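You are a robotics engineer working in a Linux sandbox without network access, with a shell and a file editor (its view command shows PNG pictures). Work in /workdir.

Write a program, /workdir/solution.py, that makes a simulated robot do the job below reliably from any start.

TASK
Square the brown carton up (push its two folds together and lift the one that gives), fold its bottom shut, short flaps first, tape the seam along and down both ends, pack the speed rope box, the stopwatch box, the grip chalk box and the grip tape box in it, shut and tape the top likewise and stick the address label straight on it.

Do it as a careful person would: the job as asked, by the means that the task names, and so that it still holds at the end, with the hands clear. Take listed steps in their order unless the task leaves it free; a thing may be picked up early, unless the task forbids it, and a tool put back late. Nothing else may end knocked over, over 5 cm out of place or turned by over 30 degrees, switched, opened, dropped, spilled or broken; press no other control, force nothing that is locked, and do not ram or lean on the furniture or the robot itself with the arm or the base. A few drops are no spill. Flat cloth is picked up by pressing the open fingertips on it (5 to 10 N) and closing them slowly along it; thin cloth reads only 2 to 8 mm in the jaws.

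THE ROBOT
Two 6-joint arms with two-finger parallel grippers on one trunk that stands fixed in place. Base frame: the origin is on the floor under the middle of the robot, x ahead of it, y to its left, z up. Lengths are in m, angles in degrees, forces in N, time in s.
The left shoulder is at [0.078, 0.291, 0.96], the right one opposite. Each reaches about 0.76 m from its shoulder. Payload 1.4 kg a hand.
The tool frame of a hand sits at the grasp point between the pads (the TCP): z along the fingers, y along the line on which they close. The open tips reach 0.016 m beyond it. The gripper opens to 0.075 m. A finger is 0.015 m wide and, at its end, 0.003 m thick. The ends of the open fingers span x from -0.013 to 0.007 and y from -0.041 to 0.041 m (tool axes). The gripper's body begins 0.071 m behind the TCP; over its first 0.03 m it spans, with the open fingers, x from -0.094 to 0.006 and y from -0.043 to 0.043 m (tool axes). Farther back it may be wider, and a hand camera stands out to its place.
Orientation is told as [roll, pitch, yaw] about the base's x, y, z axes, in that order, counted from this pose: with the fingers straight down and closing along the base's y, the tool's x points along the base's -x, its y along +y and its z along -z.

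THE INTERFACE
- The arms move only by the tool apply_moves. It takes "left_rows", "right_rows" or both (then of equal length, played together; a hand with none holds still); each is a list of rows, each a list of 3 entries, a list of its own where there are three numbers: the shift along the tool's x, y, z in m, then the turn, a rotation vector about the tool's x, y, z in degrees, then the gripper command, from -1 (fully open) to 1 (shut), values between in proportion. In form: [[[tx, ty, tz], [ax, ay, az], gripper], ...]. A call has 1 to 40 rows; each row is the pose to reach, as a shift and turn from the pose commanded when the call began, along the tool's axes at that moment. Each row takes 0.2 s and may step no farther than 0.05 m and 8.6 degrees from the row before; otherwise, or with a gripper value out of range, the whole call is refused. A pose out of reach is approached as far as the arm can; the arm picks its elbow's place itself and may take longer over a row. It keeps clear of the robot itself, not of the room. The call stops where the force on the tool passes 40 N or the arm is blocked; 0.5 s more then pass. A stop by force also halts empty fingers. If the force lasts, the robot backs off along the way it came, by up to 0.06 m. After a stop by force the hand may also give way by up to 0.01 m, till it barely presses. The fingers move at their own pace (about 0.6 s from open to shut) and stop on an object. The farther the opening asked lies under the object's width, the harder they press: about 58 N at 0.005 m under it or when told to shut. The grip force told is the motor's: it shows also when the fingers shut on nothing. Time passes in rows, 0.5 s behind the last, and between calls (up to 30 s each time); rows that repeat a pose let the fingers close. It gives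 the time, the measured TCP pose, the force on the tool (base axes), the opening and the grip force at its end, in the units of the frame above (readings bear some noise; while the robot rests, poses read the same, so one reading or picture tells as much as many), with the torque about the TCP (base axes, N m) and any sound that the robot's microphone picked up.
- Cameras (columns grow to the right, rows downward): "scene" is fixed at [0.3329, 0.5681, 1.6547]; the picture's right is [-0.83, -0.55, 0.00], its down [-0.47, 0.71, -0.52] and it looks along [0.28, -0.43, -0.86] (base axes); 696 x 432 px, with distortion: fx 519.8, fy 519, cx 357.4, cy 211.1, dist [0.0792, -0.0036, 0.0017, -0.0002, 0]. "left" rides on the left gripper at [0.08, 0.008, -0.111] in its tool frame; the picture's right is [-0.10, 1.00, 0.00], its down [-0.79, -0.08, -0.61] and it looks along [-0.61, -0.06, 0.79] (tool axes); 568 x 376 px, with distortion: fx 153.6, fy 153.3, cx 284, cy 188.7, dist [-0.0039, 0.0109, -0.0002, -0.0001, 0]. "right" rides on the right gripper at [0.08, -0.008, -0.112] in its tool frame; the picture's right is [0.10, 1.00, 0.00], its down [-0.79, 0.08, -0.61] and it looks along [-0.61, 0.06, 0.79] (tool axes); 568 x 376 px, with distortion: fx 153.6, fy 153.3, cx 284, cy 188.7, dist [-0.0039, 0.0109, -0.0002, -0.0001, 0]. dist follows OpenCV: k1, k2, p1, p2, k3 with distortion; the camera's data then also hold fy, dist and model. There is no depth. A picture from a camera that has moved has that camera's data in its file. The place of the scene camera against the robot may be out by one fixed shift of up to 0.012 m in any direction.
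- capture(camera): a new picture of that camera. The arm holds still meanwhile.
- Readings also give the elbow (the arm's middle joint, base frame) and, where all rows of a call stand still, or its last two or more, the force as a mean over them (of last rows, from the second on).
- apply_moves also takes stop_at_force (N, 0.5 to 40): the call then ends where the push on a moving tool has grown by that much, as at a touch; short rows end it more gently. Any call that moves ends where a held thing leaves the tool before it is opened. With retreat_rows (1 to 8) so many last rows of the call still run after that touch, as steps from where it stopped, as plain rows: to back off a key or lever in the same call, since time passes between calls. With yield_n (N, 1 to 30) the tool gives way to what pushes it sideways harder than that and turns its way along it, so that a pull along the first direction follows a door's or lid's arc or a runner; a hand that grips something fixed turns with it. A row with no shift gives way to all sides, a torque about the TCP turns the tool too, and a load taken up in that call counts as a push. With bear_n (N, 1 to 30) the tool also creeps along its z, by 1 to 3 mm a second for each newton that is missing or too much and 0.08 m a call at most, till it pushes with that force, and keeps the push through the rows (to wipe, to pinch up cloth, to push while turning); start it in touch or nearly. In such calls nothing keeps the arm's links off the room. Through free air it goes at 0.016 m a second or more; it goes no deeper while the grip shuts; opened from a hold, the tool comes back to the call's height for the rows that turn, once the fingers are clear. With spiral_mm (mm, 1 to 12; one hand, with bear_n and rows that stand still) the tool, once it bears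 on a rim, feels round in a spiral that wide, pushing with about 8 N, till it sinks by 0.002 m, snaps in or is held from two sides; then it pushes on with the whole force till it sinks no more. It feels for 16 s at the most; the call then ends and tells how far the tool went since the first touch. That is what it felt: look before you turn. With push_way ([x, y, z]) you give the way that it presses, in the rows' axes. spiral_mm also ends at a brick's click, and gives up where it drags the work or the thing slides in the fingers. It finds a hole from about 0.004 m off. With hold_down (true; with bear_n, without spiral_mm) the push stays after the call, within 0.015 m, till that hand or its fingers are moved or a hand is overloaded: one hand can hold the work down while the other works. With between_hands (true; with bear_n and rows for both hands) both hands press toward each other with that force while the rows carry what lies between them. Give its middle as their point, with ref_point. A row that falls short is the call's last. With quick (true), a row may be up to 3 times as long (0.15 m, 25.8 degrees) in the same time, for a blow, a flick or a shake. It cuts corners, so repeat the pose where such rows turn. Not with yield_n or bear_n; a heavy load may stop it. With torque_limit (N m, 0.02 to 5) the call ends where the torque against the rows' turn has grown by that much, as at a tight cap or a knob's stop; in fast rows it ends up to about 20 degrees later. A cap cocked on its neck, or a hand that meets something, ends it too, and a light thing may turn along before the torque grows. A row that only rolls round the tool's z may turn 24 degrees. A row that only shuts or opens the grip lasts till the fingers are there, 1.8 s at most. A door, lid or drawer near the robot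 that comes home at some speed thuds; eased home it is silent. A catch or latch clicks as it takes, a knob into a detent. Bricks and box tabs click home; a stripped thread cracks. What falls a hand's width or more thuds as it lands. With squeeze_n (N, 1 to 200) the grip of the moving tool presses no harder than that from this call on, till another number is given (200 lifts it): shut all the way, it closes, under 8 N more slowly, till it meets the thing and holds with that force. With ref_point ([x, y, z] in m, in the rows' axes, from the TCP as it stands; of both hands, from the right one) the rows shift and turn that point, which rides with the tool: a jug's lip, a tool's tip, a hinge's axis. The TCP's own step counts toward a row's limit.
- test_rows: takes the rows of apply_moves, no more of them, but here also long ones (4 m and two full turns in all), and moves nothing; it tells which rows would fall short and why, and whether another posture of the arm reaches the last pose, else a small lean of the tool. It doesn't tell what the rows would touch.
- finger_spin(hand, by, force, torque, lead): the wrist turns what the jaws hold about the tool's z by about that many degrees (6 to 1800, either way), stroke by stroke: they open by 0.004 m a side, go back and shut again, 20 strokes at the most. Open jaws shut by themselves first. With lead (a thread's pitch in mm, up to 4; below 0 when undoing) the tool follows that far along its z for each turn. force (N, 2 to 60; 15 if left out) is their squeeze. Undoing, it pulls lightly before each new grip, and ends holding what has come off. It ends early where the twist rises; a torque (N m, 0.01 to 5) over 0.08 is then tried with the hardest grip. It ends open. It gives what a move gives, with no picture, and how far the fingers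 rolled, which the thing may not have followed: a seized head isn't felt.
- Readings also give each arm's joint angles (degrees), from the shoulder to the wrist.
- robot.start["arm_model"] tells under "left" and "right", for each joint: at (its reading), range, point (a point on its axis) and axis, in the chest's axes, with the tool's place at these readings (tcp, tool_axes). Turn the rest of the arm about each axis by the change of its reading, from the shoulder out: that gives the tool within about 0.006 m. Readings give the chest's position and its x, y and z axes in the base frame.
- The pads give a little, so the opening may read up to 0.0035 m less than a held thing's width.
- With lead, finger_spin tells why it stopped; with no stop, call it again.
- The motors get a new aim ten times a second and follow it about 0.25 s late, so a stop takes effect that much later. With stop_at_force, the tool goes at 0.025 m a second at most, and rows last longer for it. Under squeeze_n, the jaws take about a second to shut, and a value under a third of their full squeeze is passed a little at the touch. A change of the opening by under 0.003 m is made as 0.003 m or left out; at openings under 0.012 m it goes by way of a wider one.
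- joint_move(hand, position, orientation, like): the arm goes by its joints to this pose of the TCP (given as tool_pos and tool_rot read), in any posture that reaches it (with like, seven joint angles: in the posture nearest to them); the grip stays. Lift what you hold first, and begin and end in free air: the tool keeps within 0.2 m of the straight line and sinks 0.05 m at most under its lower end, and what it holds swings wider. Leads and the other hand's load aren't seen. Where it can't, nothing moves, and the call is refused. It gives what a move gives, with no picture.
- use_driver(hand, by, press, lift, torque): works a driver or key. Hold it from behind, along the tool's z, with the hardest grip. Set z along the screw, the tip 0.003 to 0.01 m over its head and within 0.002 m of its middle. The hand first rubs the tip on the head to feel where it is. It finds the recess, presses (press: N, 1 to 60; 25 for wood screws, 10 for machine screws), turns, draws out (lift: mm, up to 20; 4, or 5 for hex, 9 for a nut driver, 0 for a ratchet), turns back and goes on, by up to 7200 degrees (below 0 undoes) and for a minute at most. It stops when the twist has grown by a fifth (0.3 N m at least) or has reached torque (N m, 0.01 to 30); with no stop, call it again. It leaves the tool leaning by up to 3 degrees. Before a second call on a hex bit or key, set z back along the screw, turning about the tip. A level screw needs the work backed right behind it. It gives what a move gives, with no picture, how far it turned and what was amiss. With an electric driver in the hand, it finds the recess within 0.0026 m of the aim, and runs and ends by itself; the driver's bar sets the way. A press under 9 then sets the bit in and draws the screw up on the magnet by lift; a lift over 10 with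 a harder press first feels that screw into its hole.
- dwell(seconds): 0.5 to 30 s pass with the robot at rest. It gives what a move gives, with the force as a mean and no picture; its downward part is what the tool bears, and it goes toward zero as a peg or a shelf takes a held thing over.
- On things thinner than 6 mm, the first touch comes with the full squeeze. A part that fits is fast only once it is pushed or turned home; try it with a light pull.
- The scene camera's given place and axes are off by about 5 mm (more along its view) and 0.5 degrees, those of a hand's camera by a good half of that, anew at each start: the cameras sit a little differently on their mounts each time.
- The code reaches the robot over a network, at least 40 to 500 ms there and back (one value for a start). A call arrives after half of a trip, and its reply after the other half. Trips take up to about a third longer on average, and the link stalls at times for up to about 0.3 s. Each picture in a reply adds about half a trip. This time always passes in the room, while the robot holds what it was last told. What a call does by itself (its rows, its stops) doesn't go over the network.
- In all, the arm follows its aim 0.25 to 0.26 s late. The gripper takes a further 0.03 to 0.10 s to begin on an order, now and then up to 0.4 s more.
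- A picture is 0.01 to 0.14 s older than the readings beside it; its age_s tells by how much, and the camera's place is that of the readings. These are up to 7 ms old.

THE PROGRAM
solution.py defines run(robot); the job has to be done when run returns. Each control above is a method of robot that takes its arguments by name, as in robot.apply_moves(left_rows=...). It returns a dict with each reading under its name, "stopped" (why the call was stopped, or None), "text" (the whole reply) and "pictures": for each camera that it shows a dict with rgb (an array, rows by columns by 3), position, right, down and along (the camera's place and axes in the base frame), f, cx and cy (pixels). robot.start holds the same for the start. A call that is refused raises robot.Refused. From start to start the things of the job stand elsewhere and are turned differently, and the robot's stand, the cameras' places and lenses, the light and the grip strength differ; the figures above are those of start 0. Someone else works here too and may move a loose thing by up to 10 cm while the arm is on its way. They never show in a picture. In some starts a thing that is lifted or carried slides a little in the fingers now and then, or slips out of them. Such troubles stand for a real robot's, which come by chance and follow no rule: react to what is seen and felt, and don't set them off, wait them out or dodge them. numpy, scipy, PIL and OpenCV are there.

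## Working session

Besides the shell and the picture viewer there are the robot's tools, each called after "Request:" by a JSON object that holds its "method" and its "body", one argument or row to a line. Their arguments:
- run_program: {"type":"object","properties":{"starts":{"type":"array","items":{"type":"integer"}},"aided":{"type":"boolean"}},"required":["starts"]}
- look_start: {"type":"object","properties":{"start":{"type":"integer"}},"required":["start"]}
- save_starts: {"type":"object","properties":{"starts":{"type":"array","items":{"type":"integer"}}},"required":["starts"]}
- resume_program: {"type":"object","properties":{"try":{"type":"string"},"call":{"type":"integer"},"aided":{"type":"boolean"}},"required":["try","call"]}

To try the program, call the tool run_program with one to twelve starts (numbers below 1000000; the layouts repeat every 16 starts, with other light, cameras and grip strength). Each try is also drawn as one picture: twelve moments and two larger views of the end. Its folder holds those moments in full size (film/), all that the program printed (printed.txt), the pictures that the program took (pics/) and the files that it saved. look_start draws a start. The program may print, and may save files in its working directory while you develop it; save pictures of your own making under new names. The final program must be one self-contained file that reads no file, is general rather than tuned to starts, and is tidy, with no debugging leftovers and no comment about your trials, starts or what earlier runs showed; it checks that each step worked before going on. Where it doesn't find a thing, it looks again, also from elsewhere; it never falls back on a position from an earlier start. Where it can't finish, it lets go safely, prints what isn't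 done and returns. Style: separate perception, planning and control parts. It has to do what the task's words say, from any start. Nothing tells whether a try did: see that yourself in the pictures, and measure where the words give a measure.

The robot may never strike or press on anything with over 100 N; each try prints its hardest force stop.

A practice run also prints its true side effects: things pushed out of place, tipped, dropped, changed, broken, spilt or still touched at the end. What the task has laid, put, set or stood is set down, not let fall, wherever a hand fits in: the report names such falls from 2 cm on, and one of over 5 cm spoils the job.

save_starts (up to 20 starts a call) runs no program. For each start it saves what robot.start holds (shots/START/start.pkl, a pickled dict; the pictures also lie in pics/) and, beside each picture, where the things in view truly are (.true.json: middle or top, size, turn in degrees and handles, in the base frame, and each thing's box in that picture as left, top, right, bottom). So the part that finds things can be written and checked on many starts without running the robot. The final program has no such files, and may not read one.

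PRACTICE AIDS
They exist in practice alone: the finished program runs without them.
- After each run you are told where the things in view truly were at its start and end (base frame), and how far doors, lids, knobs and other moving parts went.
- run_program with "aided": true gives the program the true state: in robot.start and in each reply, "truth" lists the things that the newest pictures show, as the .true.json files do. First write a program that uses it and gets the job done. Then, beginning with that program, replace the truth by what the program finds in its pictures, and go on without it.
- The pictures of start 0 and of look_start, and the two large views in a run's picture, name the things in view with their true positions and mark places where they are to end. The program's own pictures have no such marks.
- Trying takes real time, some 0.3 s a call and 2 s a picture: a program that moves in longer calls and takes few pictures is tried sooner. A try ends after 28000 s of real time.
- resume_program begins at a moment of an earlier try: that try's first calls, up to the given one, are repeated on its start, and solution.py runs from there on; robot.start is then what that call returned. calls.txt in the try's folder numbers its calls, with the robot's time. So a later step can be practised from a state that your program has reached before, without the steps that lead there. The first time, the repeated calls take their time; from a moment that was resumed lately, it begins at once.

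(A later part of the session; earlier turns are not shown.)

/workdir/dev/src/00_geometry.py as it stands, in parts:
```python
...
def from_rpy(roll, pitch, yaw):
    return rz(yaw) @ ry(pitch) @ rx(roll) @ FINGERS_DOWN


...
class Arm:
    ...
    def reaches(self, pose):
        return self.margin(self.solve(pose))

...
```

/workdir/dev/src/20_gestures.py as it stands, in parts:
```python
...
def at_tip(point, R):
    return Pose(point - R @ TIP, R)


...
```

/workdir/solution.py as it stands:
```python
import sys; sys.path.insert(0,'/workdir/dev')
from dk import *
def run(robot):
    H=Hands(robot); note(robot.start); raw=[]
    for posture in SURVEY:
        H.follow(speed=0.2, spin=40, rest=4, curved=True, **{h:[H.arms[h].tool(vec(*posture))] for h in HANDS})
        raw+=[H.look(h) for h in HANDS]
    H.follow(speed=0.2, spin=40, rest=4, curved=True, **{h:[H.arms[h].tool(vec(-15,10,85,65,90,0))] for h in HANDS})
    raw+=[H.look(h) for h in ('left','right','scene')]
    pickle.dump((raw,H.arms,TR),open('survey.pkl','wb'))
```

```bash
    for f in sorted(glob.glob('/workdir/dev/src/*.py')): exec(compile(open(f).read(),f,'exec'),sol.__dict__)
import sol
from sol import *
np.set_printoptions(precision=3,suppress=True,linewidth=200)
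A=vec
E
python - <<'E'
s=open('/workdir/dev/dk_old.py').read()
import re
def fn(n):
    m=re.search(r'^def '+n+r'\(.*?(?=^\S)',s+'\n#',re.S|re.M); return m.group(0)
open('/workdir/dev/dk.py','a').write(''.join(fn(n) for n in ('tile','crop','things','draw','cut','plot')))
E
cat > mock.py <<'E'
"""dry run of the job on a kinematic stand-in for each layout: catches crashes, unreachable poses and near misses"""
import sys,io,contextlib,traceback; sys.path.insert(0,'/workdir/dev')
from dk import *
class Robot:
    class Refused(Exception): pass
    start=pickle.load(open('/workdir/shots/9/start.pkl','rb'))
def caller():
    f=sys._getframe(2)
    while f and not f.f_code.co_filename.endswith('40_skills.py'): f=f.f_back
    return f'{f.f_code.co_name}:{f.f_lineno}' if f else '?'
class MH(Hands):
    def angles(s,h): return s.aim.get(h,HOME)
    def opening(s,h): return max(s.jaws[h],s.width[h])
    def grip(s,h,squeeze):
        f=sys._getframe(1).f_locals; s.jaws[h]=0; s.width[h]=f.get('width',0.0003 if squeeze==15 else 0.003); return s.width[h]
    def play(s,tracks,rest=1,**o):
        w=s.w; who=caller(); s.calls+=1; s.rows+=len(list(tracks.values())[0])+rest
        ob={n:Blocks(t.hull()) for n,t in w.things.items() if t and n not in('mat','carton','address label')}; tb=w.planner.table()
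        for row in zip(*tracks.values()):
            for h,(q,j,wr) in zip(tracks,row):
                s.aim[h],s.jaws[h],s.push[h]=q,j,wr
                if j>0: s.width[h]=0
            L=w.limbs(); B={h:L[h].balls() for h in HANDS}
            s.note(who,'apart',apart(*B.values())*1e3,0)
            for h in tracks:
                s.note(who,'margin '+h[0],s.arms[h].margin(s.aim[h]),1)
                s.note(who,'table '+h[0],clearance(B[h][-31:],tb)*1e3,5)
                for n,b in ob.items(): s.note(who,n.replace(' box','')+' '+h[0],clearance(B[h] if h not in w.cargo else B[h][-45:],b)*1e3,-3 if any(x in who for x in('ferry','put_in','take_','put_gun','drag_box','shove','part_')) else 3)
    def note(s,who,what,v,lim):
        if v<lim: s.bad[who,what]=min(v,s.bad.get((who,what),99))
class MW(Worker):
    def __init__(s,k):
        super().__init__(Robot); V,arms,T,W,G=pickle.load(open(f'/workdir/dev/cal/sw{k}.pkl','rb')); o=things(T)
        H=s.hands; H.__class__=MH; H.arms.update(arms); H.w=s; H.width=dict.fromkeys(HANDS,0); H.bad={}; H.calls=H.rows=0; s.pics=0
        for n in Box.KINDS: W[n]=o[n].but(pose=G@o[n].pose)
        s.things.update(W); s.first_seen=dict(W); s.log=[]
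        for v in V: s.lens[v.name]=copy.copy(v); s.lens[v.name].clear_to=np.where(v.hidden,0,9).astype(np.float32)
        for h in HANDS: H.aim[h]=PARK
    def picture(s,h):
        s.pics+=1; v=copy.copy(s.lens[h]); v.pose=s.hands.pose(h)@s.hands.arms[h].mount; return v
    def identify(s,name,guesses,*a): return guesses[0]
    def check_cargo(s,h,views): return s.cargo[h].grasp
    def sees_tape(s): s.look('carton'); return True
    def recover(s): raise RuntimeError('recover')
_station=Planner.station; _routes=Planner.routes; _holds=Planner.box_holds; LOG=[]
def station(s,name,wish,needs,*a,**k):
    r=_station(s,name,wish,needs,*a,**k); m=s.merit(name,r,needs)
    if name=='carton' or m<0.7 or V: LOG.append(f"{caller().split(':')[0][:5]}/{getattr(needs,'__name__','crea')[:4]} {name.split()[-2] if name!='carton' else ''}({r.pose.p[0]:.2f},{r.pose.p[1]:.2f},{r.pose.yaw:.0f}) {m:.1f}")
    return r
def routes(s,l,g):
    p,sl=_routes(s,l,g)
    if sl<-0.008: LOG.append(f'[slack {caller()} {sl*1e3:.0f}]')
    return p,sl
Planner.station=station; Planner.routes=routes
V='-v' in sys.argv
if __name__=='__main__':
  for k in eval(sys.argv[1]):
    w=MW(k); t=time.time(); LOG.clear()
    try:
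        for what,step in STEPS[1:]: step(w)
        w.finish(); r='ok'
    except BaseException as e:
        c=e.__context__ or e; tb=traceback.extract_tb(c.__traceback__); r='FAIL '+repr(c)+' '+' < '.join(f'{x.name}:{x.lineno}' for x in tb[::-1][:7])
    print(f'== {k} {r} calls {w.hands.calls} rows {w.hands.rows} pics {w.pics} {time.time()-t:.0f}s'); print('  ',' '.join(LOG))
    print('  ','; '.join(f'{a} {b} {v:.0f}' for (a,b),v in w.hands.bad.items()),flush=True)
E
export OMP_NUM_THREADS=1 OPENBLAS_NUM_THREADS=1; python mock.py '[9]' -v
```

```text
While trying to move the carton: the left hand cannot reach [0.54, 0.026, 0.857]
== 9 FAIL Failed('the left hand cannot reach [0.54, 0.026, 0.857]') reach:174 < follow:157 < together:182 < take_by_the_sides:86 < slide_by_the_sides:103 < <lambda>:32 < until:47 calls 139 rows 1288 pics 30 4s
   stand/crea (0.46,-0.06,-90) 1.0 bring/need (0.49,-0.07,-33) 0.8 lay_g/gun_ tape(0.41,-0.42,58) 1.0 bring/tumb (0.42,-0.07,-0) 1.0
   put_gun:338 tape gun r -18
```

```bash
cd /workdir/dev; export OMP_NUM_THREADS=1 OPENBLAS_NUM_THREADS=1; tail -n +3 ../runs/060_start9/solution.py | head -12; cat > c1.py <<'E'
from dk import *
arms={h:Arm(h) for h in HANDS}
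for x,z in ((0.49,0.846),(0.52,0.846),(0.49,0.772),(0.52,0.772)):
  for roll in (25,32,40):
    s=f'{x} {z} roll {roll}:'
    for pitch in (-25,-35,-45,-55,-65):
        r=[]
        for yaw in (-40,-33,0):
            R=rz(yaw); p=vec(x,-0.065,z)
            r.append(min(arms[h].reaches(at_tip(p-sg*0.1*R[:,1],R@from_rpy(roll*sg,pitch,0))) for h,sg in SIDE.items()))
        s+=f'  {pitch}: {np.round(r).astype(int)}'
    print(s)
E
python c1.py
```

```text
def run(robot):
    H=resume(robot,'059',289)
    def see(tag): H.look('scene'); state(tag); force(H); print('     inside',TR['C inside']['top'])
    H.move('left',Way(push=FREE),H.target('left')+A(0,0.03,0.05)); H.move('left',H.arms['left'].tool(A(-15,25,75,50,80,0)),curved=True)
    H.shift('right',0.04*Z)
    G=Pose((0.42,-0.44,0.749),rz(58)); H.move('right',(G+0.25*Z)@GR,curved=True); putgun(H,G,GR); home(H); H.look('left'); H.look('scene')
    B=truebody(); print(B.p,B.yaw)
    HD={'left':(90,78),'right':(75,70)}
    def ways(B,t,roll,f,out=0,up=0):
        return {h:[Way(sidetip(B,h,-0.028,27,HD[h][0]+t*(HD[h][1]-HD[h][0]),-38-roll,out)+up*Z,SHUT,SG[h]*f*B.R[:,1]+(0.45*Z if 0 else 0))] for h in HANDS}
    def seq(*ws,**k): H.follow(**{h:[w[h][0] for w in ws] for h in HANDS},**k)
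    seq(ways(B,0,0,0,0.04,0.1),curved=True); seq(ways(B,0,0,0,0.02),speed=0.08); seq(ways(B,0,0,0),speed=0.04); seq(ways(B,0,0,6),rest=2); see('held')
0.49 0.846 roll 25:  -25: [-99  14  58]  -35: [29 34 52]  -45: [28 30 48]  -55: [26 27 39]  -65: [25 25 31]
0.49 0.846 roll 32:  -25: [-99 -99  58]  -35: [12 32 53]  -45: [26 28 49]  -55: [24 25 40]  -65: [23 20 33]
0.49 0.846 roll 40:  -25: [-99 -99  49]  -35: [-99  28  50]  -45: [24 26 50]  -55: [21 21 43]  -65: [18 17 35]
0.52 0.846 roll 25:  -25: [-99 -99  63]  -35: [-99  29  61]  -45: [37 38 57]  -55: [35 36 46]  -65: [33 30 38]
0.52 0.846 roll 32:  -25: [-99 -99  58]  -35: [-99  16  59]  -45: [23 37 57]  -55: [32 31 48]  -65: [28 26 40]
0.52 0.846 roll 40:  -25: [-99 -99  49]  -35: [-99 -99  49]  -45: [-99  33  50]  -55: [27 27 50]  -65: [23 23 39]
0.49 0.772 roll 25:  -25: [-99  28  53]  -35: [28 30 49]  -45: [26 28 45]  -55: [24 23 37]  -65: [14 13 18]
0.49 0.772 roll 32:  -25: [-99  16  54]  -35: [24 28 50]  -45: [24 27 47]  -55: [18 19 38]  -65: [ 9  8 18]
0.49 0.772 roll 40:  -25: [-99 -99  49]  -35: [-99  27  50]  -45: [21 24 49]  -55: [13 14 37]  -65: [ 1 -3 20]
0.52 0.772 roll 25:  -25: [-99 -99  62]  -35: [10 37 58]  -45: [35 37 53]  -55: [30 30 43]  -65: [20 20 23]
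0.52 0.772 roll 32:  -25: [-99 -99  58]  -35: [-99  26  59]  -45: [30 34 55]  -55: [25 26 43]  -65: [16 13 24]
0.52 0.772 roll 40:  -25: [-99 -99  49]  -35: [-99 -99  49]  -45: [-99  31  50]  -55: [20 20 42]  -65: [ 6  4 25]
```

```bash
cd /workdir; ls dev dev/src; wc -l dev/src/*.py
```

```text
dev:
__pycache__
an1.py
an10.py
an11.py
an12.py
an13.py
an14.py
an15.py
an16.py
an17.py
an18.py
an19.py
an2.py
an20.py
an21.py
an22.py
an23.py
an24.py
an25.py
an26.py
an27.py
an28.py
an29.py
an3.py
an30.py
an31.py
an4.py
an5.py
an6.py
an7.py
an8.py
an9.py
b1.py
b10.py
b11.py
b12.py
b13.py
b14.py
b15.py
b16.py
b2.py
b3.py
b4.py
b5.py
b6.py
b7.py
b8.py
b9.py
c1.py
cal
dk.py
dk_old.py
e1.py
fl.py
h1.py
hist.py
kin0.py
kit.py
mock.py
p.sh
probeS.pkl
src
src_old
sv.py
t.py

dev/src:
00_geometry.py
05_models.py
08_seeing.py
10_calibration.py
12_tracking.py
20_gestures.py
25_planning.py
30_control.py
35_worker.py
40_skills.py
60_job.py
   254 dev/src/00_geometry.py
   286 dev/src/05_models.py
   276 dev/src/08_seeing.py
   170 dev/src/10_calibration.py
    49 dev/src/12_tracking.py
   312 dev/src/20_gestures.py
   195 dev/src/25_planning.py
   203 dev/src/30_control.py
   253 dev/src/35_worker.py
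   664 dev/src/40_skills.py
    21 dev/src/60_job.py
  2683 total
```

```bash
cd /workdir/dev; cat src/00_geometry.py src/05_models.py
```

```text
import contextlib
import copy
import functools
import itertools
import math
import re

import cv2
import numpy as np
from scipy.spatial.transform import Rotation

# =====================================================================================
# Geometry: rotations, the arms' kinematics, cameras
# =====================================================================================

HANDS = ("left", "right")
OTHER, SIDE = {"left": "right", "right": "left"}, {"left": -1, "right": 1}
X, Y, Z = np.eye(3)
FREE = np.zeros(3)
SHUT, WIDE, TIP = 0.0, 0.075, 0.016 * Z
FINGERS_DOWN = np.diag([-1.0, 1.0, -1.0])


class Failed(Exception):
    """A step that could not be done or confirmed."""


def vec(*values):
    return np.array(values, float)


def unit(v):
    return np.asarray(v, float) / np.linalg.norm(v)


def wrap(angle, period=360.0):
    return (angle + period / 2) % period - period / 2


def cosd(angle):
    return math.cos(math.radians(angle))


def sind(angle):
    return math.sin(math.radians(angle))


def atand(y, x):
    return math.degrees(math.atan2(y, x))


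def rx(a):
    c, s = cosd(a), sind(a)
    return np.array([[1, 0, 0], [0, c, -s], [0, s, c]])


def ry(a):
    c, s = cosd(a), sind(a)
    return np.array([[c, 0, s], [0, 1, 0], [-s, 0, c]])


def rz(a):
    c, s = cosd(a), sind(a)
    return np.array([[c, -s, 0], [s, c, 0], [0, 0, 1]])


def rotation(rotvec):
    return cv2.Rodrigues(np.radians(np.asarray(rotvec, float)))[0]


def rotvec(R):
    return Rotation.from_matrix(R).as_rotvec(degrees=True)


def from_rpy(roll, pitch, yaw):
    return rz(yaw) @ ry(pitch) @ rx(roll) @ FINGERS_DOWN


def to_rpy(R):
    return Rotation.from_matrix(R @ FINGERS_DOWN).as_euler("xyz", degrees=True)


def axes(z, x):
    """The rotation with this z axis whose x axis lies nearest to x."""
    z = unit(z)
    x = unit(np.asarray(x, float) - z * np.dot(x, z))
    return np.column_stack([x, np.cross(z, x), z])


class Pose:
    """A rigid frame: position p and rotation R."""

    def __init__(self, p, R=np.eye(3)):
        self.p, self.R = np.array(p, float), np.array(R, float)

    def __matmul__(self, other):
        return Pose(self.p + self.R @ other.p, self.R @ other.R)

    def __add__(self, shift):
        return Pose(self.p + shift, self.R)

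    def __sub__(self, shift):
        return Pose(self.p - shift, self.R)

    def inverse(self):
        return Pose(-self.R.T @ self.p, self.R.T)

    def at(self, *point):
        """Local points (one as three numbers, or an array of them) in the outer frame."""
        return self.p + np.asarray(point[0] if len(point) == 1 else point, float) @ self.R.T

    def local(self, points):
        return (np.asarray(points, float) - self.p) @ self.R

    def blend(self, other, t):
        return Pose(self.p + t * (other.p - self.p), self.R @ rotation(t * rotvec(self.R.T @ other.R)))

    def gap(self, other):
        """Distance and angle to another pose."""
        return np.linalg.norm(other.p - self.p), np.linalg.norm(rotvec(self.R.T @ other.R))

    @property
    def yaw(self):
        return atand(self.R[1, 0], self.R[0, 0])


class Arm:
    """Kinematics of one arm, with its calibration. Joint vectors are in degrees: true angles, or readings of them."""

    LOW = vec(-148, -88, 17, -88, 2, -118)
    HIGH = vec(173, 118, 175, 88, 178, 118)
    UPPER, FORE, WRIST = 0.264, vec(-0.06, 0, 0.245), 0.074
    TOOL = vec(0.044, 0, 0.1663)
    FLEX = vec(0.035, 0.035, 0.04, 0.55, 0.7, 0.5)  # degrees for each N m that the motors do not notice

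    def __init__(self, name):
        self.name = name
        self.side = SIDE[name]
        self.base = self.nominal_base = Pose((0.06, -0.3 * self.side, 0.96))
        self.offsets = np.zeros(6)
        self.mount = self.nominal_mount = None

    def chain(self, angles, base=None):
        """Shoulder, elbow and the two wrist points, and the tool's pose."""
        s, base = self.side, base or self.base
        R = base.R @ rz(s * angles[0])
        shoulder = base.p + 0.02 * R[:, 0]
        R = R @ ry(angles[1])
        elbow = shoulder + self.UPPER * R[:, 2]
        R = R @ ry(angles[2])
        wrist = elbow + R @ self.FORE
        R = R @ ry(angles[3])
        cuff = wrist + self.WRIST * R[:, 2]
        R = R @ rx(s * (angles[4] - 90)) @ rz(s * angles[5])
        return np.array([shoulder, elbow, wrist, cuff]), Pose(cuff + R @ self.TOOL, R)

    def tool(self, angles):
        return self.chain(angles)[1]

    def nominal(self, readings):
        """The pose that the robot tells at these readings."""
        return self.chain(readings, self.nominal_base)[1]

    def solve(self, pose):
        """The angles of the elbow-up posture at this pose, or None if it is too far."""
        s = self.side
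        w = self.base.local(pose.p - pose.R @ self.TOOL)
        turn = atand(w[1], w[0])
        M = rz(-turn) @ self.base.R.T @ pose.R
        swing, pitch = atand(-M[1, 2], math.hypot(M[0, 2], M[2, 2])), atand(M[0, 2], M[2, 2])
        N = (ry(pitch) @ rx(swing)).T @ M
        r = math.hypot(w[0], w[1]) - 0.02 - self.WRIST * sind(pitch)
        z = w[2] - self.WRIST * cosd(pitch)
        fore = math.hypot(*self.FORE)
        c = (r * r + z * z - self.UPPER ** 2 - fore ** 2) / (2 * self.UPPER * fore)
        if abs(c) > 1:
            return None
        bend = math.degrees(math.acos(c))
        lift = atand(r, z) - atand(fore * sind(bend), self.UPPER + fore * cosd(bend))
        elbow = bend - atand(self.FORE[0], self.FORE[2])
        return vec(s * turn, lift, elbow, wrap(pitch - lift - elbow), 90 + s * swing, s * atand(N[1, 0], N[0, 0]))

    def jacobian(self, angles):
        """Motion of the tool (linear, angular) for a radian of each joint."""
        (shoulder, elbow, wrist, cuff), tool = self.chain(angles)
        pitch = self.base.R @ rz(self.side * angles[0])[:, 1]
        swing = np.cross(pitch, unit(cuff - wrist))
        points = np.array([self.base.p, shoulder, elbow, wrist, cuff, cuff])
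        turns = np.array([self.side * Z, pitch, pitch, pitch, self.side * swing, self.side * tool.R[:, 2]])
        return np.hstack([np.cross(turns, tool.p - points), turns]).T

    def weight(self, angles):
        """The torques with which the motors bear the arm itself."""
        joints, tool = self.chain(angles)
        points = np.vstack([(joints[1:] + joints[:-1]) / 2, joints[3], tool.at(-0.035, 0, -0.1)])
        wrenches = vec(11.8, 8.8, 4.4, 3.4, 7.4)[:, None] * np.hstack([np.tile(Z, (5, 1)), np.cross(points - tool.p, Z)])
        return np.r_[0, np.triu(self.jacobian(angles).T[1:] @ wrenches.T).sum(1)]

    def margin(self, angles):
        """Degrees left to the nearest joint limit, or the like to the trunk; negative if out of reach."""
        if angles is None:
            return -99.0
        joints, tool = self.chain(angles)
        points = np.vstack([joints[2:], tool.at([(0.08, 0, -0.125), (-0.06, 0.03, -0.09), (-0.06, -0.03, -0.09)])])
        points[:, 1] = abs(points[:, 1])
        trunk = np.linalg.norm(np.maximum(points - (0.103, 0.267, 0.83), 0), axis=1) - (0.11, 0.101, 0.085, 0.115, 0.115)
        readings = angles - self.offsets
        return min((readings - self.LOW).min(), (self.HIGH - readings).min(), 300 * trunk.min())

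    def reaches(self, pose):
        return self.margin(self.solve(pose))

    def eased(self, pose, margin=3.0):
        """The pose, leaning about the fingertips toward the shoulder as little as it takes to be within reach."""
        across, tips = unit(np.cross(pose.p - self.base.p, Z)), pose.at(TIP)
        for lean in range(0, 41, 2):
            R = rotation(lean * across) @ pose.R
            if self.reaches(Pose(tips - R @ TIP, R)) >= margin:
                return Pose(tips - R @ TIP, R)
        return pose


class Camera:
    """The pose and the lens with which a picture was taken."""

    def __init__(self, picture):
        u, _, v = np.linalg.svd(np.column_stack([picture["right"], picture["down"], picture["along"]]))
        self.pose = Pose(picture["position"], u @ v)
        self.K = np.array([[picture["f"], 0, picture["cx"]], [0, picture.get("fy", picture["f"]), picture["cy"]], [0, 0, 1]])
        self.dist = np.array(picture.get("dist", [0] * 5), float)

    def project(self, points):
        """Pixels of these points; those far off the camera's axis come out far off the picture."""
        c = self.pose.local(points)
        ahead = c[..., 2] > 0.35 * np.linalg.norm(c, axis=-1)
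        x, y = np.moveaxis(c[..., :2] / np.where(ahead, c[..., 2], 1.0)[..., None], -1, 0)
        k1, k2, p1, p2, k3 = self.dist
        r = x * x + y * y
        gain = 1 + r * (k1 + r * (k2 + r * k3))
        u = x * gain + 2 * p1 * x * y + p2 * (r + 2 * x * x)
        v = y * gain + p1 * (r + 2 * y * y) + 2 * p2 * x * y
        pixels = np.stack([u * self.K[0, 0] + self.K[0, 2], v * self.K[1, 1] + self.K[1, 2]], -1)
        return np.where(ahead[..., None], pixels, -1e4)

    def bearings(self, pixels):
        """Unit rays of these pixels in the camera's own frame."""
        points = np.asarray(pixels, float).reshape(-1, 1, 2)
        n = cv2.undistortPointsIter(points, self.K, self.dist, None, None, (3, 40, 1e-7)).reshape(-1, 2)
        rays = np.column_stack([n, np.ones(len(n))])
        return rays / np.linalg.norm(rays, axis=1, keepdims=True)

    def on_level(self, pixels, z):
        rays = self.bearings(pixels) @ self.pose.R.T
        return self.pose.p + rays * ((z - self.pose.p[2]) / rays[:, 2])[:, None]


# =====================================================================================
# Models: the shapes of the things, and of the robot among them
# =====================================================================================

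TABLE, MAT = 0.72, 0.722
MAT_SIZE = vec(0.30, 0.42, 0.002)
CORNERS = np.array([(x, y, z) for x in (-1, 1) for y in (-1, 1) for z in (-1, 1)], float)
EDGES = np.array([(a, b) for b in range(8) for a in range(b) if abs(CORNERS[a] - CORNERS[b]).sum() == 2])


class Block:
    """A cuboid of one material."""

    def __init__(self, pose, size, material=None):
        self.pose, self.half, self.material = pose, np.asarray(size, float) / 2, material

    def corners(self):
        return self.pose.at(CORNERS * self.half)

    def lines(self):
        return self.corners()[EDGES]

    def inner_points(self, step):
        counts = np.maximum(1, np.round(2 * self.half / step)).astype(int)
        grid = np.meshgrid(*[(2 * np.arange(n) + 1) / n - 1 for n in counts])
        return self.pose.at(np.stack(grid, -1).reshape(-1, 3) * self.half)


class Disc(Block):
    """A cylinder about its z axis."""

    RIM = np.array([(cosd(a), sind(a), 1) for a in range(0, 361, 20)])

    def lines(self):
        rim = self.pose.at(self.RIM * self.half)
        return np.stack([rim[:-1], rim[1:]], 1)

    def inner_points(self, step):
        points = super().inner_points(step)
        return points[np.linalg.norm(self.pose.local(points)[:, :2], axis=1) < self.half[0]]


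class Blocks:
    """Many blocks, arranged for measuring distances and casting rays."""

    def __init__(self, blocks):
        self.R = np.array([b.pose.R for b in blocks]).reshape(-1, 3, 3)
        self.p = np.array([b.pose.p for b in blocks]).reshape(-1, 1, 3)
        self.half = np.array([b.half for b in blocks]).reshape(-1, 1, 3)
        self.round = np.array([isinstance(b, Disc) for b in blocks], bool)

    def distances(self, points):
        """From each block (rows) to each point (columns); negative inside."""
        local = (points - self.p) @ self.R
        local[self.round, :, 0] = np.linalg.norm(local[self.round, :, :2], axis=-1)
        local[self.round, :, 1] = 0
        beyond = abs(local) - self.half
        return np.linalg.norm(np.maximum(beyond, 0), axis=-1) + np.minimum(beyond.max(-1), 0)

    def hits(self, origin, rays):
        """How far along each unit ray (columns) each block (rows) begins."""
        o, d = (origin - self.p) @ self.R, rays @ self.R + 1e-12
        near, far = (-np.sign(d) * self.half - o) / d, (np.sign(d) * self.half - o) / d
        for k in np.flatnonzero(self.round):
            a, b = (d[k, :, :2] ** 2).sum(1), d[k, :, :2] @ o[k, 0, :2]
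            square = b * b - a * ((o[k, 0, :2] ** 2).sum() - self.half[k, 0, 0] ** 2)
            root = np.sign(square) * np.sqrt(abs(square))
            near[k, :, :2], far[k, :, :2] = ((-b - root) / a)[:, None], ((-b + root) / a)[:, None]
        near, far = near.max(-1), far.min(-1)
        return np.where((near < far) & (near > 0), near, np.inf)


class Thing:
    """Something with a pose; its blocks follow from that."""

    SUPPORT = 0.3  # the share of its edges that pictures must show for it to count as found

    def __init__(self, pose):
        self.pose = pose

    def but(self, **changes):
        other = copy.copy(self)
        other.__dict__.update(changes)
        return other

    def varied(self, x, y, yaw):
        return self.but(pose=Pose(self.pose.p + (x, y, 0), rz(yaw) @ self.pose.R))

    def put(self, x, y, yaw):
        return self.varied(x - self.pose.p[0], y - self.pose.p[1], yaw - self.pose.yaw)

    def hull(self):
        """Blocks that cover all of it."""
        return self.blocks()

    def marks(self):
        """Blocks whose colours it shows from every side."""
        return self.blocks()

    def corners(self):
        return np.vstack([block.corners() for block in self.blocks()])

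    def footing(self):
        """The points that have to stand over the table."""
        return self.pose.p[None]


class Mat(Thing):
    SUPPORT = 0.2

    def blocks(self):
        return [Block(self.pose, MAT_SIZE, "mat")]


class Box(Thing):
    """One of the goods. Its size is given as it lies: length, width, height."""

    KINDS = {"speed rope box": ("orange", vec(0.15, 0.048, 0.036)), "grip chalk box": ("green", vec(0.07, 0.052, 0.036)),
             "grip tape box": ("purple", vec(0.09, 0.046, 0.034)), "stopwatch box": ("blue", vec(0.085, 0.056, 0.028))}
    CENTRE_OF_MASS, WEIGHT = FREE, 1.1

    def __init__(self, name, pose):
        super().__init__(pose)
        self.name = name
        self.colour, self.size = self.KINDS[name]

    def blocks(self):
        return [Block(self.pose, self.size, self.colour)]


class Gun(Thing):
    """The tape gun: x from the handle toward the roller, z along the axis of its roll."""

    HEIGHT = TABLE + 0.029
    ROLLER, CENTRE_OF_MASS, WEIGHT = vec(0.141, -0.05, 0), vec(0.02, 0, -0.005), 4.5
    PARTS = [(Block, (-0.087, -0.0177, -0.001), (0.127, 0.02, 0.028), "red"),
             (Disc, (0.0365, 0.01, -0.001), (0.108, 0.108, 0.048), "tape"),
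             (Disc, (0.0365, 0.01, 0.0), (0.07, 0.07, 0.048), "red"),
             (Disc, (0.141, -0.05, -0.003), (0.024, 0.024, 0.05), "dark")]

    def blocks(self):
        return [kind(self.pose @ Pose(place), size, material) for kind, place, size, material in self.PARTS]

    def hull(self):
        return self.blocks() + [Block(self.pose @ Pose((0.1, -0.02, -0.003), rz(-35)), (0.09, 0.05, 0.052))]


class Label(Thing):
    """The address label: x along its long side."""

    SIZE = vec(0.085, 0.06, 0.0004)

    def blocks(self):
        return [Block(self.pose, self.SIZE, "white")]


class Feeder(Thing):
    """The label feeder with its label: x points away from the side on which the label stands out."""

    SIZE, SUPPORT = vec(0.107, 0.117, 0.073), 0.18

    def label(self):
        return Label(self.pose @ Pose((-0.045, 0, self.SIZE[2] / 2 + 0.001)))

    def blocks(self):
        return [Block(self.pose, self.SIZE, "dark")] + self.label().blocks()

    def marks(self):
        return [Block(self.pose @ Pose((-0.05, 0, -0.012)), (0.004, 0.115, 0.048), "dark")] + self.label().blocks()


class Placard(Thing):
    """The leaning sheet with the instructions, seen from the middle of its foot. It is known by its brown drawings."""

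    DRAWINGS = [(0.153, 0.22), (0.05, 0.228), (-0.052, 0.23), (-0.152, 0.23), (0.153, 0.138), (0.053, 0.14), (-0.05, 0.13),
                (0.11, 0.052), (-0.1, 0.046)]

    def blocks(self):
        return [Block(self.pose @ Pose(FREE, ry(30)) @ Pose((0, y, z)), (0.002, 0.05, 0.05), "drawing") for y, z in self.DRAWINGS]

    def hull(self):
        return [Block(self.pose @ Pose(FREE, ry(30)) @ Pose((0.01, 0, 0.152)), (0.03, 0.43, 0.31))]


class Carton(Thing):
    """The carton, seen from the middle of its walls: x along the long walls, z toward the end that is worked on.

    Walls and flaps count 0 (+x, short), 1 (+y, long), 2 (-x, short), 3 (-y, long). `shear` is the angle between the
    walls (90: square); a flap's angle is 0 in line with its wall and 90 when shut."""

    LENGTH, WIDTH, FLAP, BOARD = 0.202, 0.152, 0.075, 0.0037
    HINGE = (0.044, 0.048, 0.044, 0.048)
    WEIGHT = 0.9

    def __init__(self, pose, shear=90.0, upper=(0, 0, 0, 0), lower=(0, 0, 0, 0)):
        super().__init__(pose)
        self.shear, self.upper, self.lower = shear, tuple(upper), tuple(lower)

    @classmethod
    def lying(cls, x, y, yaw, shear):
        """The carton on its long wall, with the flaps of the bottom toward its frame's -y."""
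        return cls(Pose((x, y, MAT + 0.002 + cls.WIDTH / 2 * sind(shear)), rz(yaw) @ rx(90)), shear)

    def hinge(self, wall):
        """The frame of an upper flap's hinge: x along it, y inward, z up the wall."""
        across = vec(cosd(self.shear), sind(self.shear), 0)
        middle = [X * self.LENGTH, across * self.WIDTH, -X * self.LENGTH, -across * self.WIDTH][wall] / 2
        return self.pose @ Pose(middle + Z * self.HINGE[wall], rz([self.shear, 180, 180 + self.shear, 0][wall]))

    def sheared(self, shear, wall):
        """With another shear, and this wall where it is."""
        other = self.but(shear=shear)
        return other.but(pose=self.pose + (self.hinge(wall).p - other.hinge(wall).p))

    def folded(self, angles):
        """With the upper flaps that are named by their walls at these angles."""
        return self.but(upper=tuple(angles.get(wall, angle) for wall, angle in enumerate(self.upper)))

    @property
    def heading(self):
        """The yaw of its long walls, unless it lies on one of them."""
        return atand(-self.pose.R[0, 1], self.pose.R[1, 1])

    def stands(self):
        return self.pose.R[2, 2] > 0.9

    def loose_flaps(self):
        """The ranges in which the upper flaps may be found."""
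        return dict.fromkeys(range(4), (-70, 90)) if self.stands() else {}

    def likely_upsets(self):
        """Itself, and how it may lie after a mishap."""
        if abs(self.pose.R[2, 1]) > 0.9:
            return [self] + [self.sheared(shear, 3) for shear in (3.4, 25, 40, 55, 70, 82)]
        return [self]

    def footing(self):
        return np.vstack([wall.corners() for wall in self.blocks()[:4]])

    def span(self, wall):
        return self.LENGTH if wall % 2 else self.WIDTH

    def flap(self, wall, angle, end=1):
        turned = Pose(Z * self.HINGE[wall] * (end - 1), ry(90 - 90 * end) @ rx(-angle))
        return Block(self.hinge(wall) @ turned @ Pose(Z * self.FLAP / 2), (self.span(wall) - 0.008, self.BOARD, self.FLAP), "card")

    def blocks(self):
        walls = [Block(self.hinge(k) @ Pose(-Z * self.HINGE[k]), (self.span(k), self.BOARD, 2 * self.HINGE[k]), "card")
                 for k in range(4)]
        return (walls + [self.flap(k, angle) for k, angle in enumerate(self.upper)]
                + [self.flap(k, angle, -1) for k, angle in enumerate(self.lower)])


TRUNK = Block(Pose((0, 0, 0.75)), (0.2, 0.53, 0.16))
FINGER_BALLS = np.array([(0, 0.001, 0.012, 0.005), (-0.004, 0.003, 0.0, 0.009), (-0.01, 0.005, -0.018, 0.013),
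                         (-0.008, 0.009, -0.04, 0.014), (-0.03, 0.009, -0.04, 0.014), (-0.01, 0.013, -0.062, 0.015),
                         (-0.052, 0.013, -0.062, 0.015)])
BODY_BALLS = np.array([(x, y, -0.087, 0.018) for x in (-0.08, -0.044, -0.01) for y in (-0.043, -0.014, 0.014, 0.043)]
                      + [(0.085, y, -0.122, 0.026) for y in (-0.008, 0.008)]
                      + [(-0.044, 0, -0.125, 0.034), (-0.08, 0, -0.165, 0.032), (0.035, 0, -0.125, 0.015)])


def placed(balls, pose):
    """Balls are rows of x, y, z and radius."""
    return np.column_stack([pose.at(balls[:, :3]), balls[:, 3]])


def arm_balls(arm, angles, opening):
    """Balls that cover the fingers, the hand, the forearm and (the last five) the upper arm."""
    (shoulder, elbow, wrist, cuff), tool = arm.chain(angles)
    finger, steps = FINGER_BALLS + (0, opening / 2, 0, 0), np.linspace(0, 1, 6)[:, None]
    links = np.vstack([cuff, (cuff + wrist) / 2, wrist + steps * (elbow - wrist), elbow + steps[1:] * (shoulder - elbow)])
    return np.vstack([placed(np.vstack([finger, finger * (1, -1, 1, 1), BODY_BALLS]), tool),
                      np.column_stack([links, [0.042] * 8 + [0.05] * 5])])


def thing_balls(thing):
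    """Balls that about cover a thing."""
    rows = []
    for block in thing.hull():
        radius = max(block.half.min(), 0.012)
        points = block.inner_points(1.5 * radius)
        rows.append(np.column_stack([points, np.full(len(points), radius if block.half.min() > 0.005 else 0.005)]))
    return np.vstack(rows)
```

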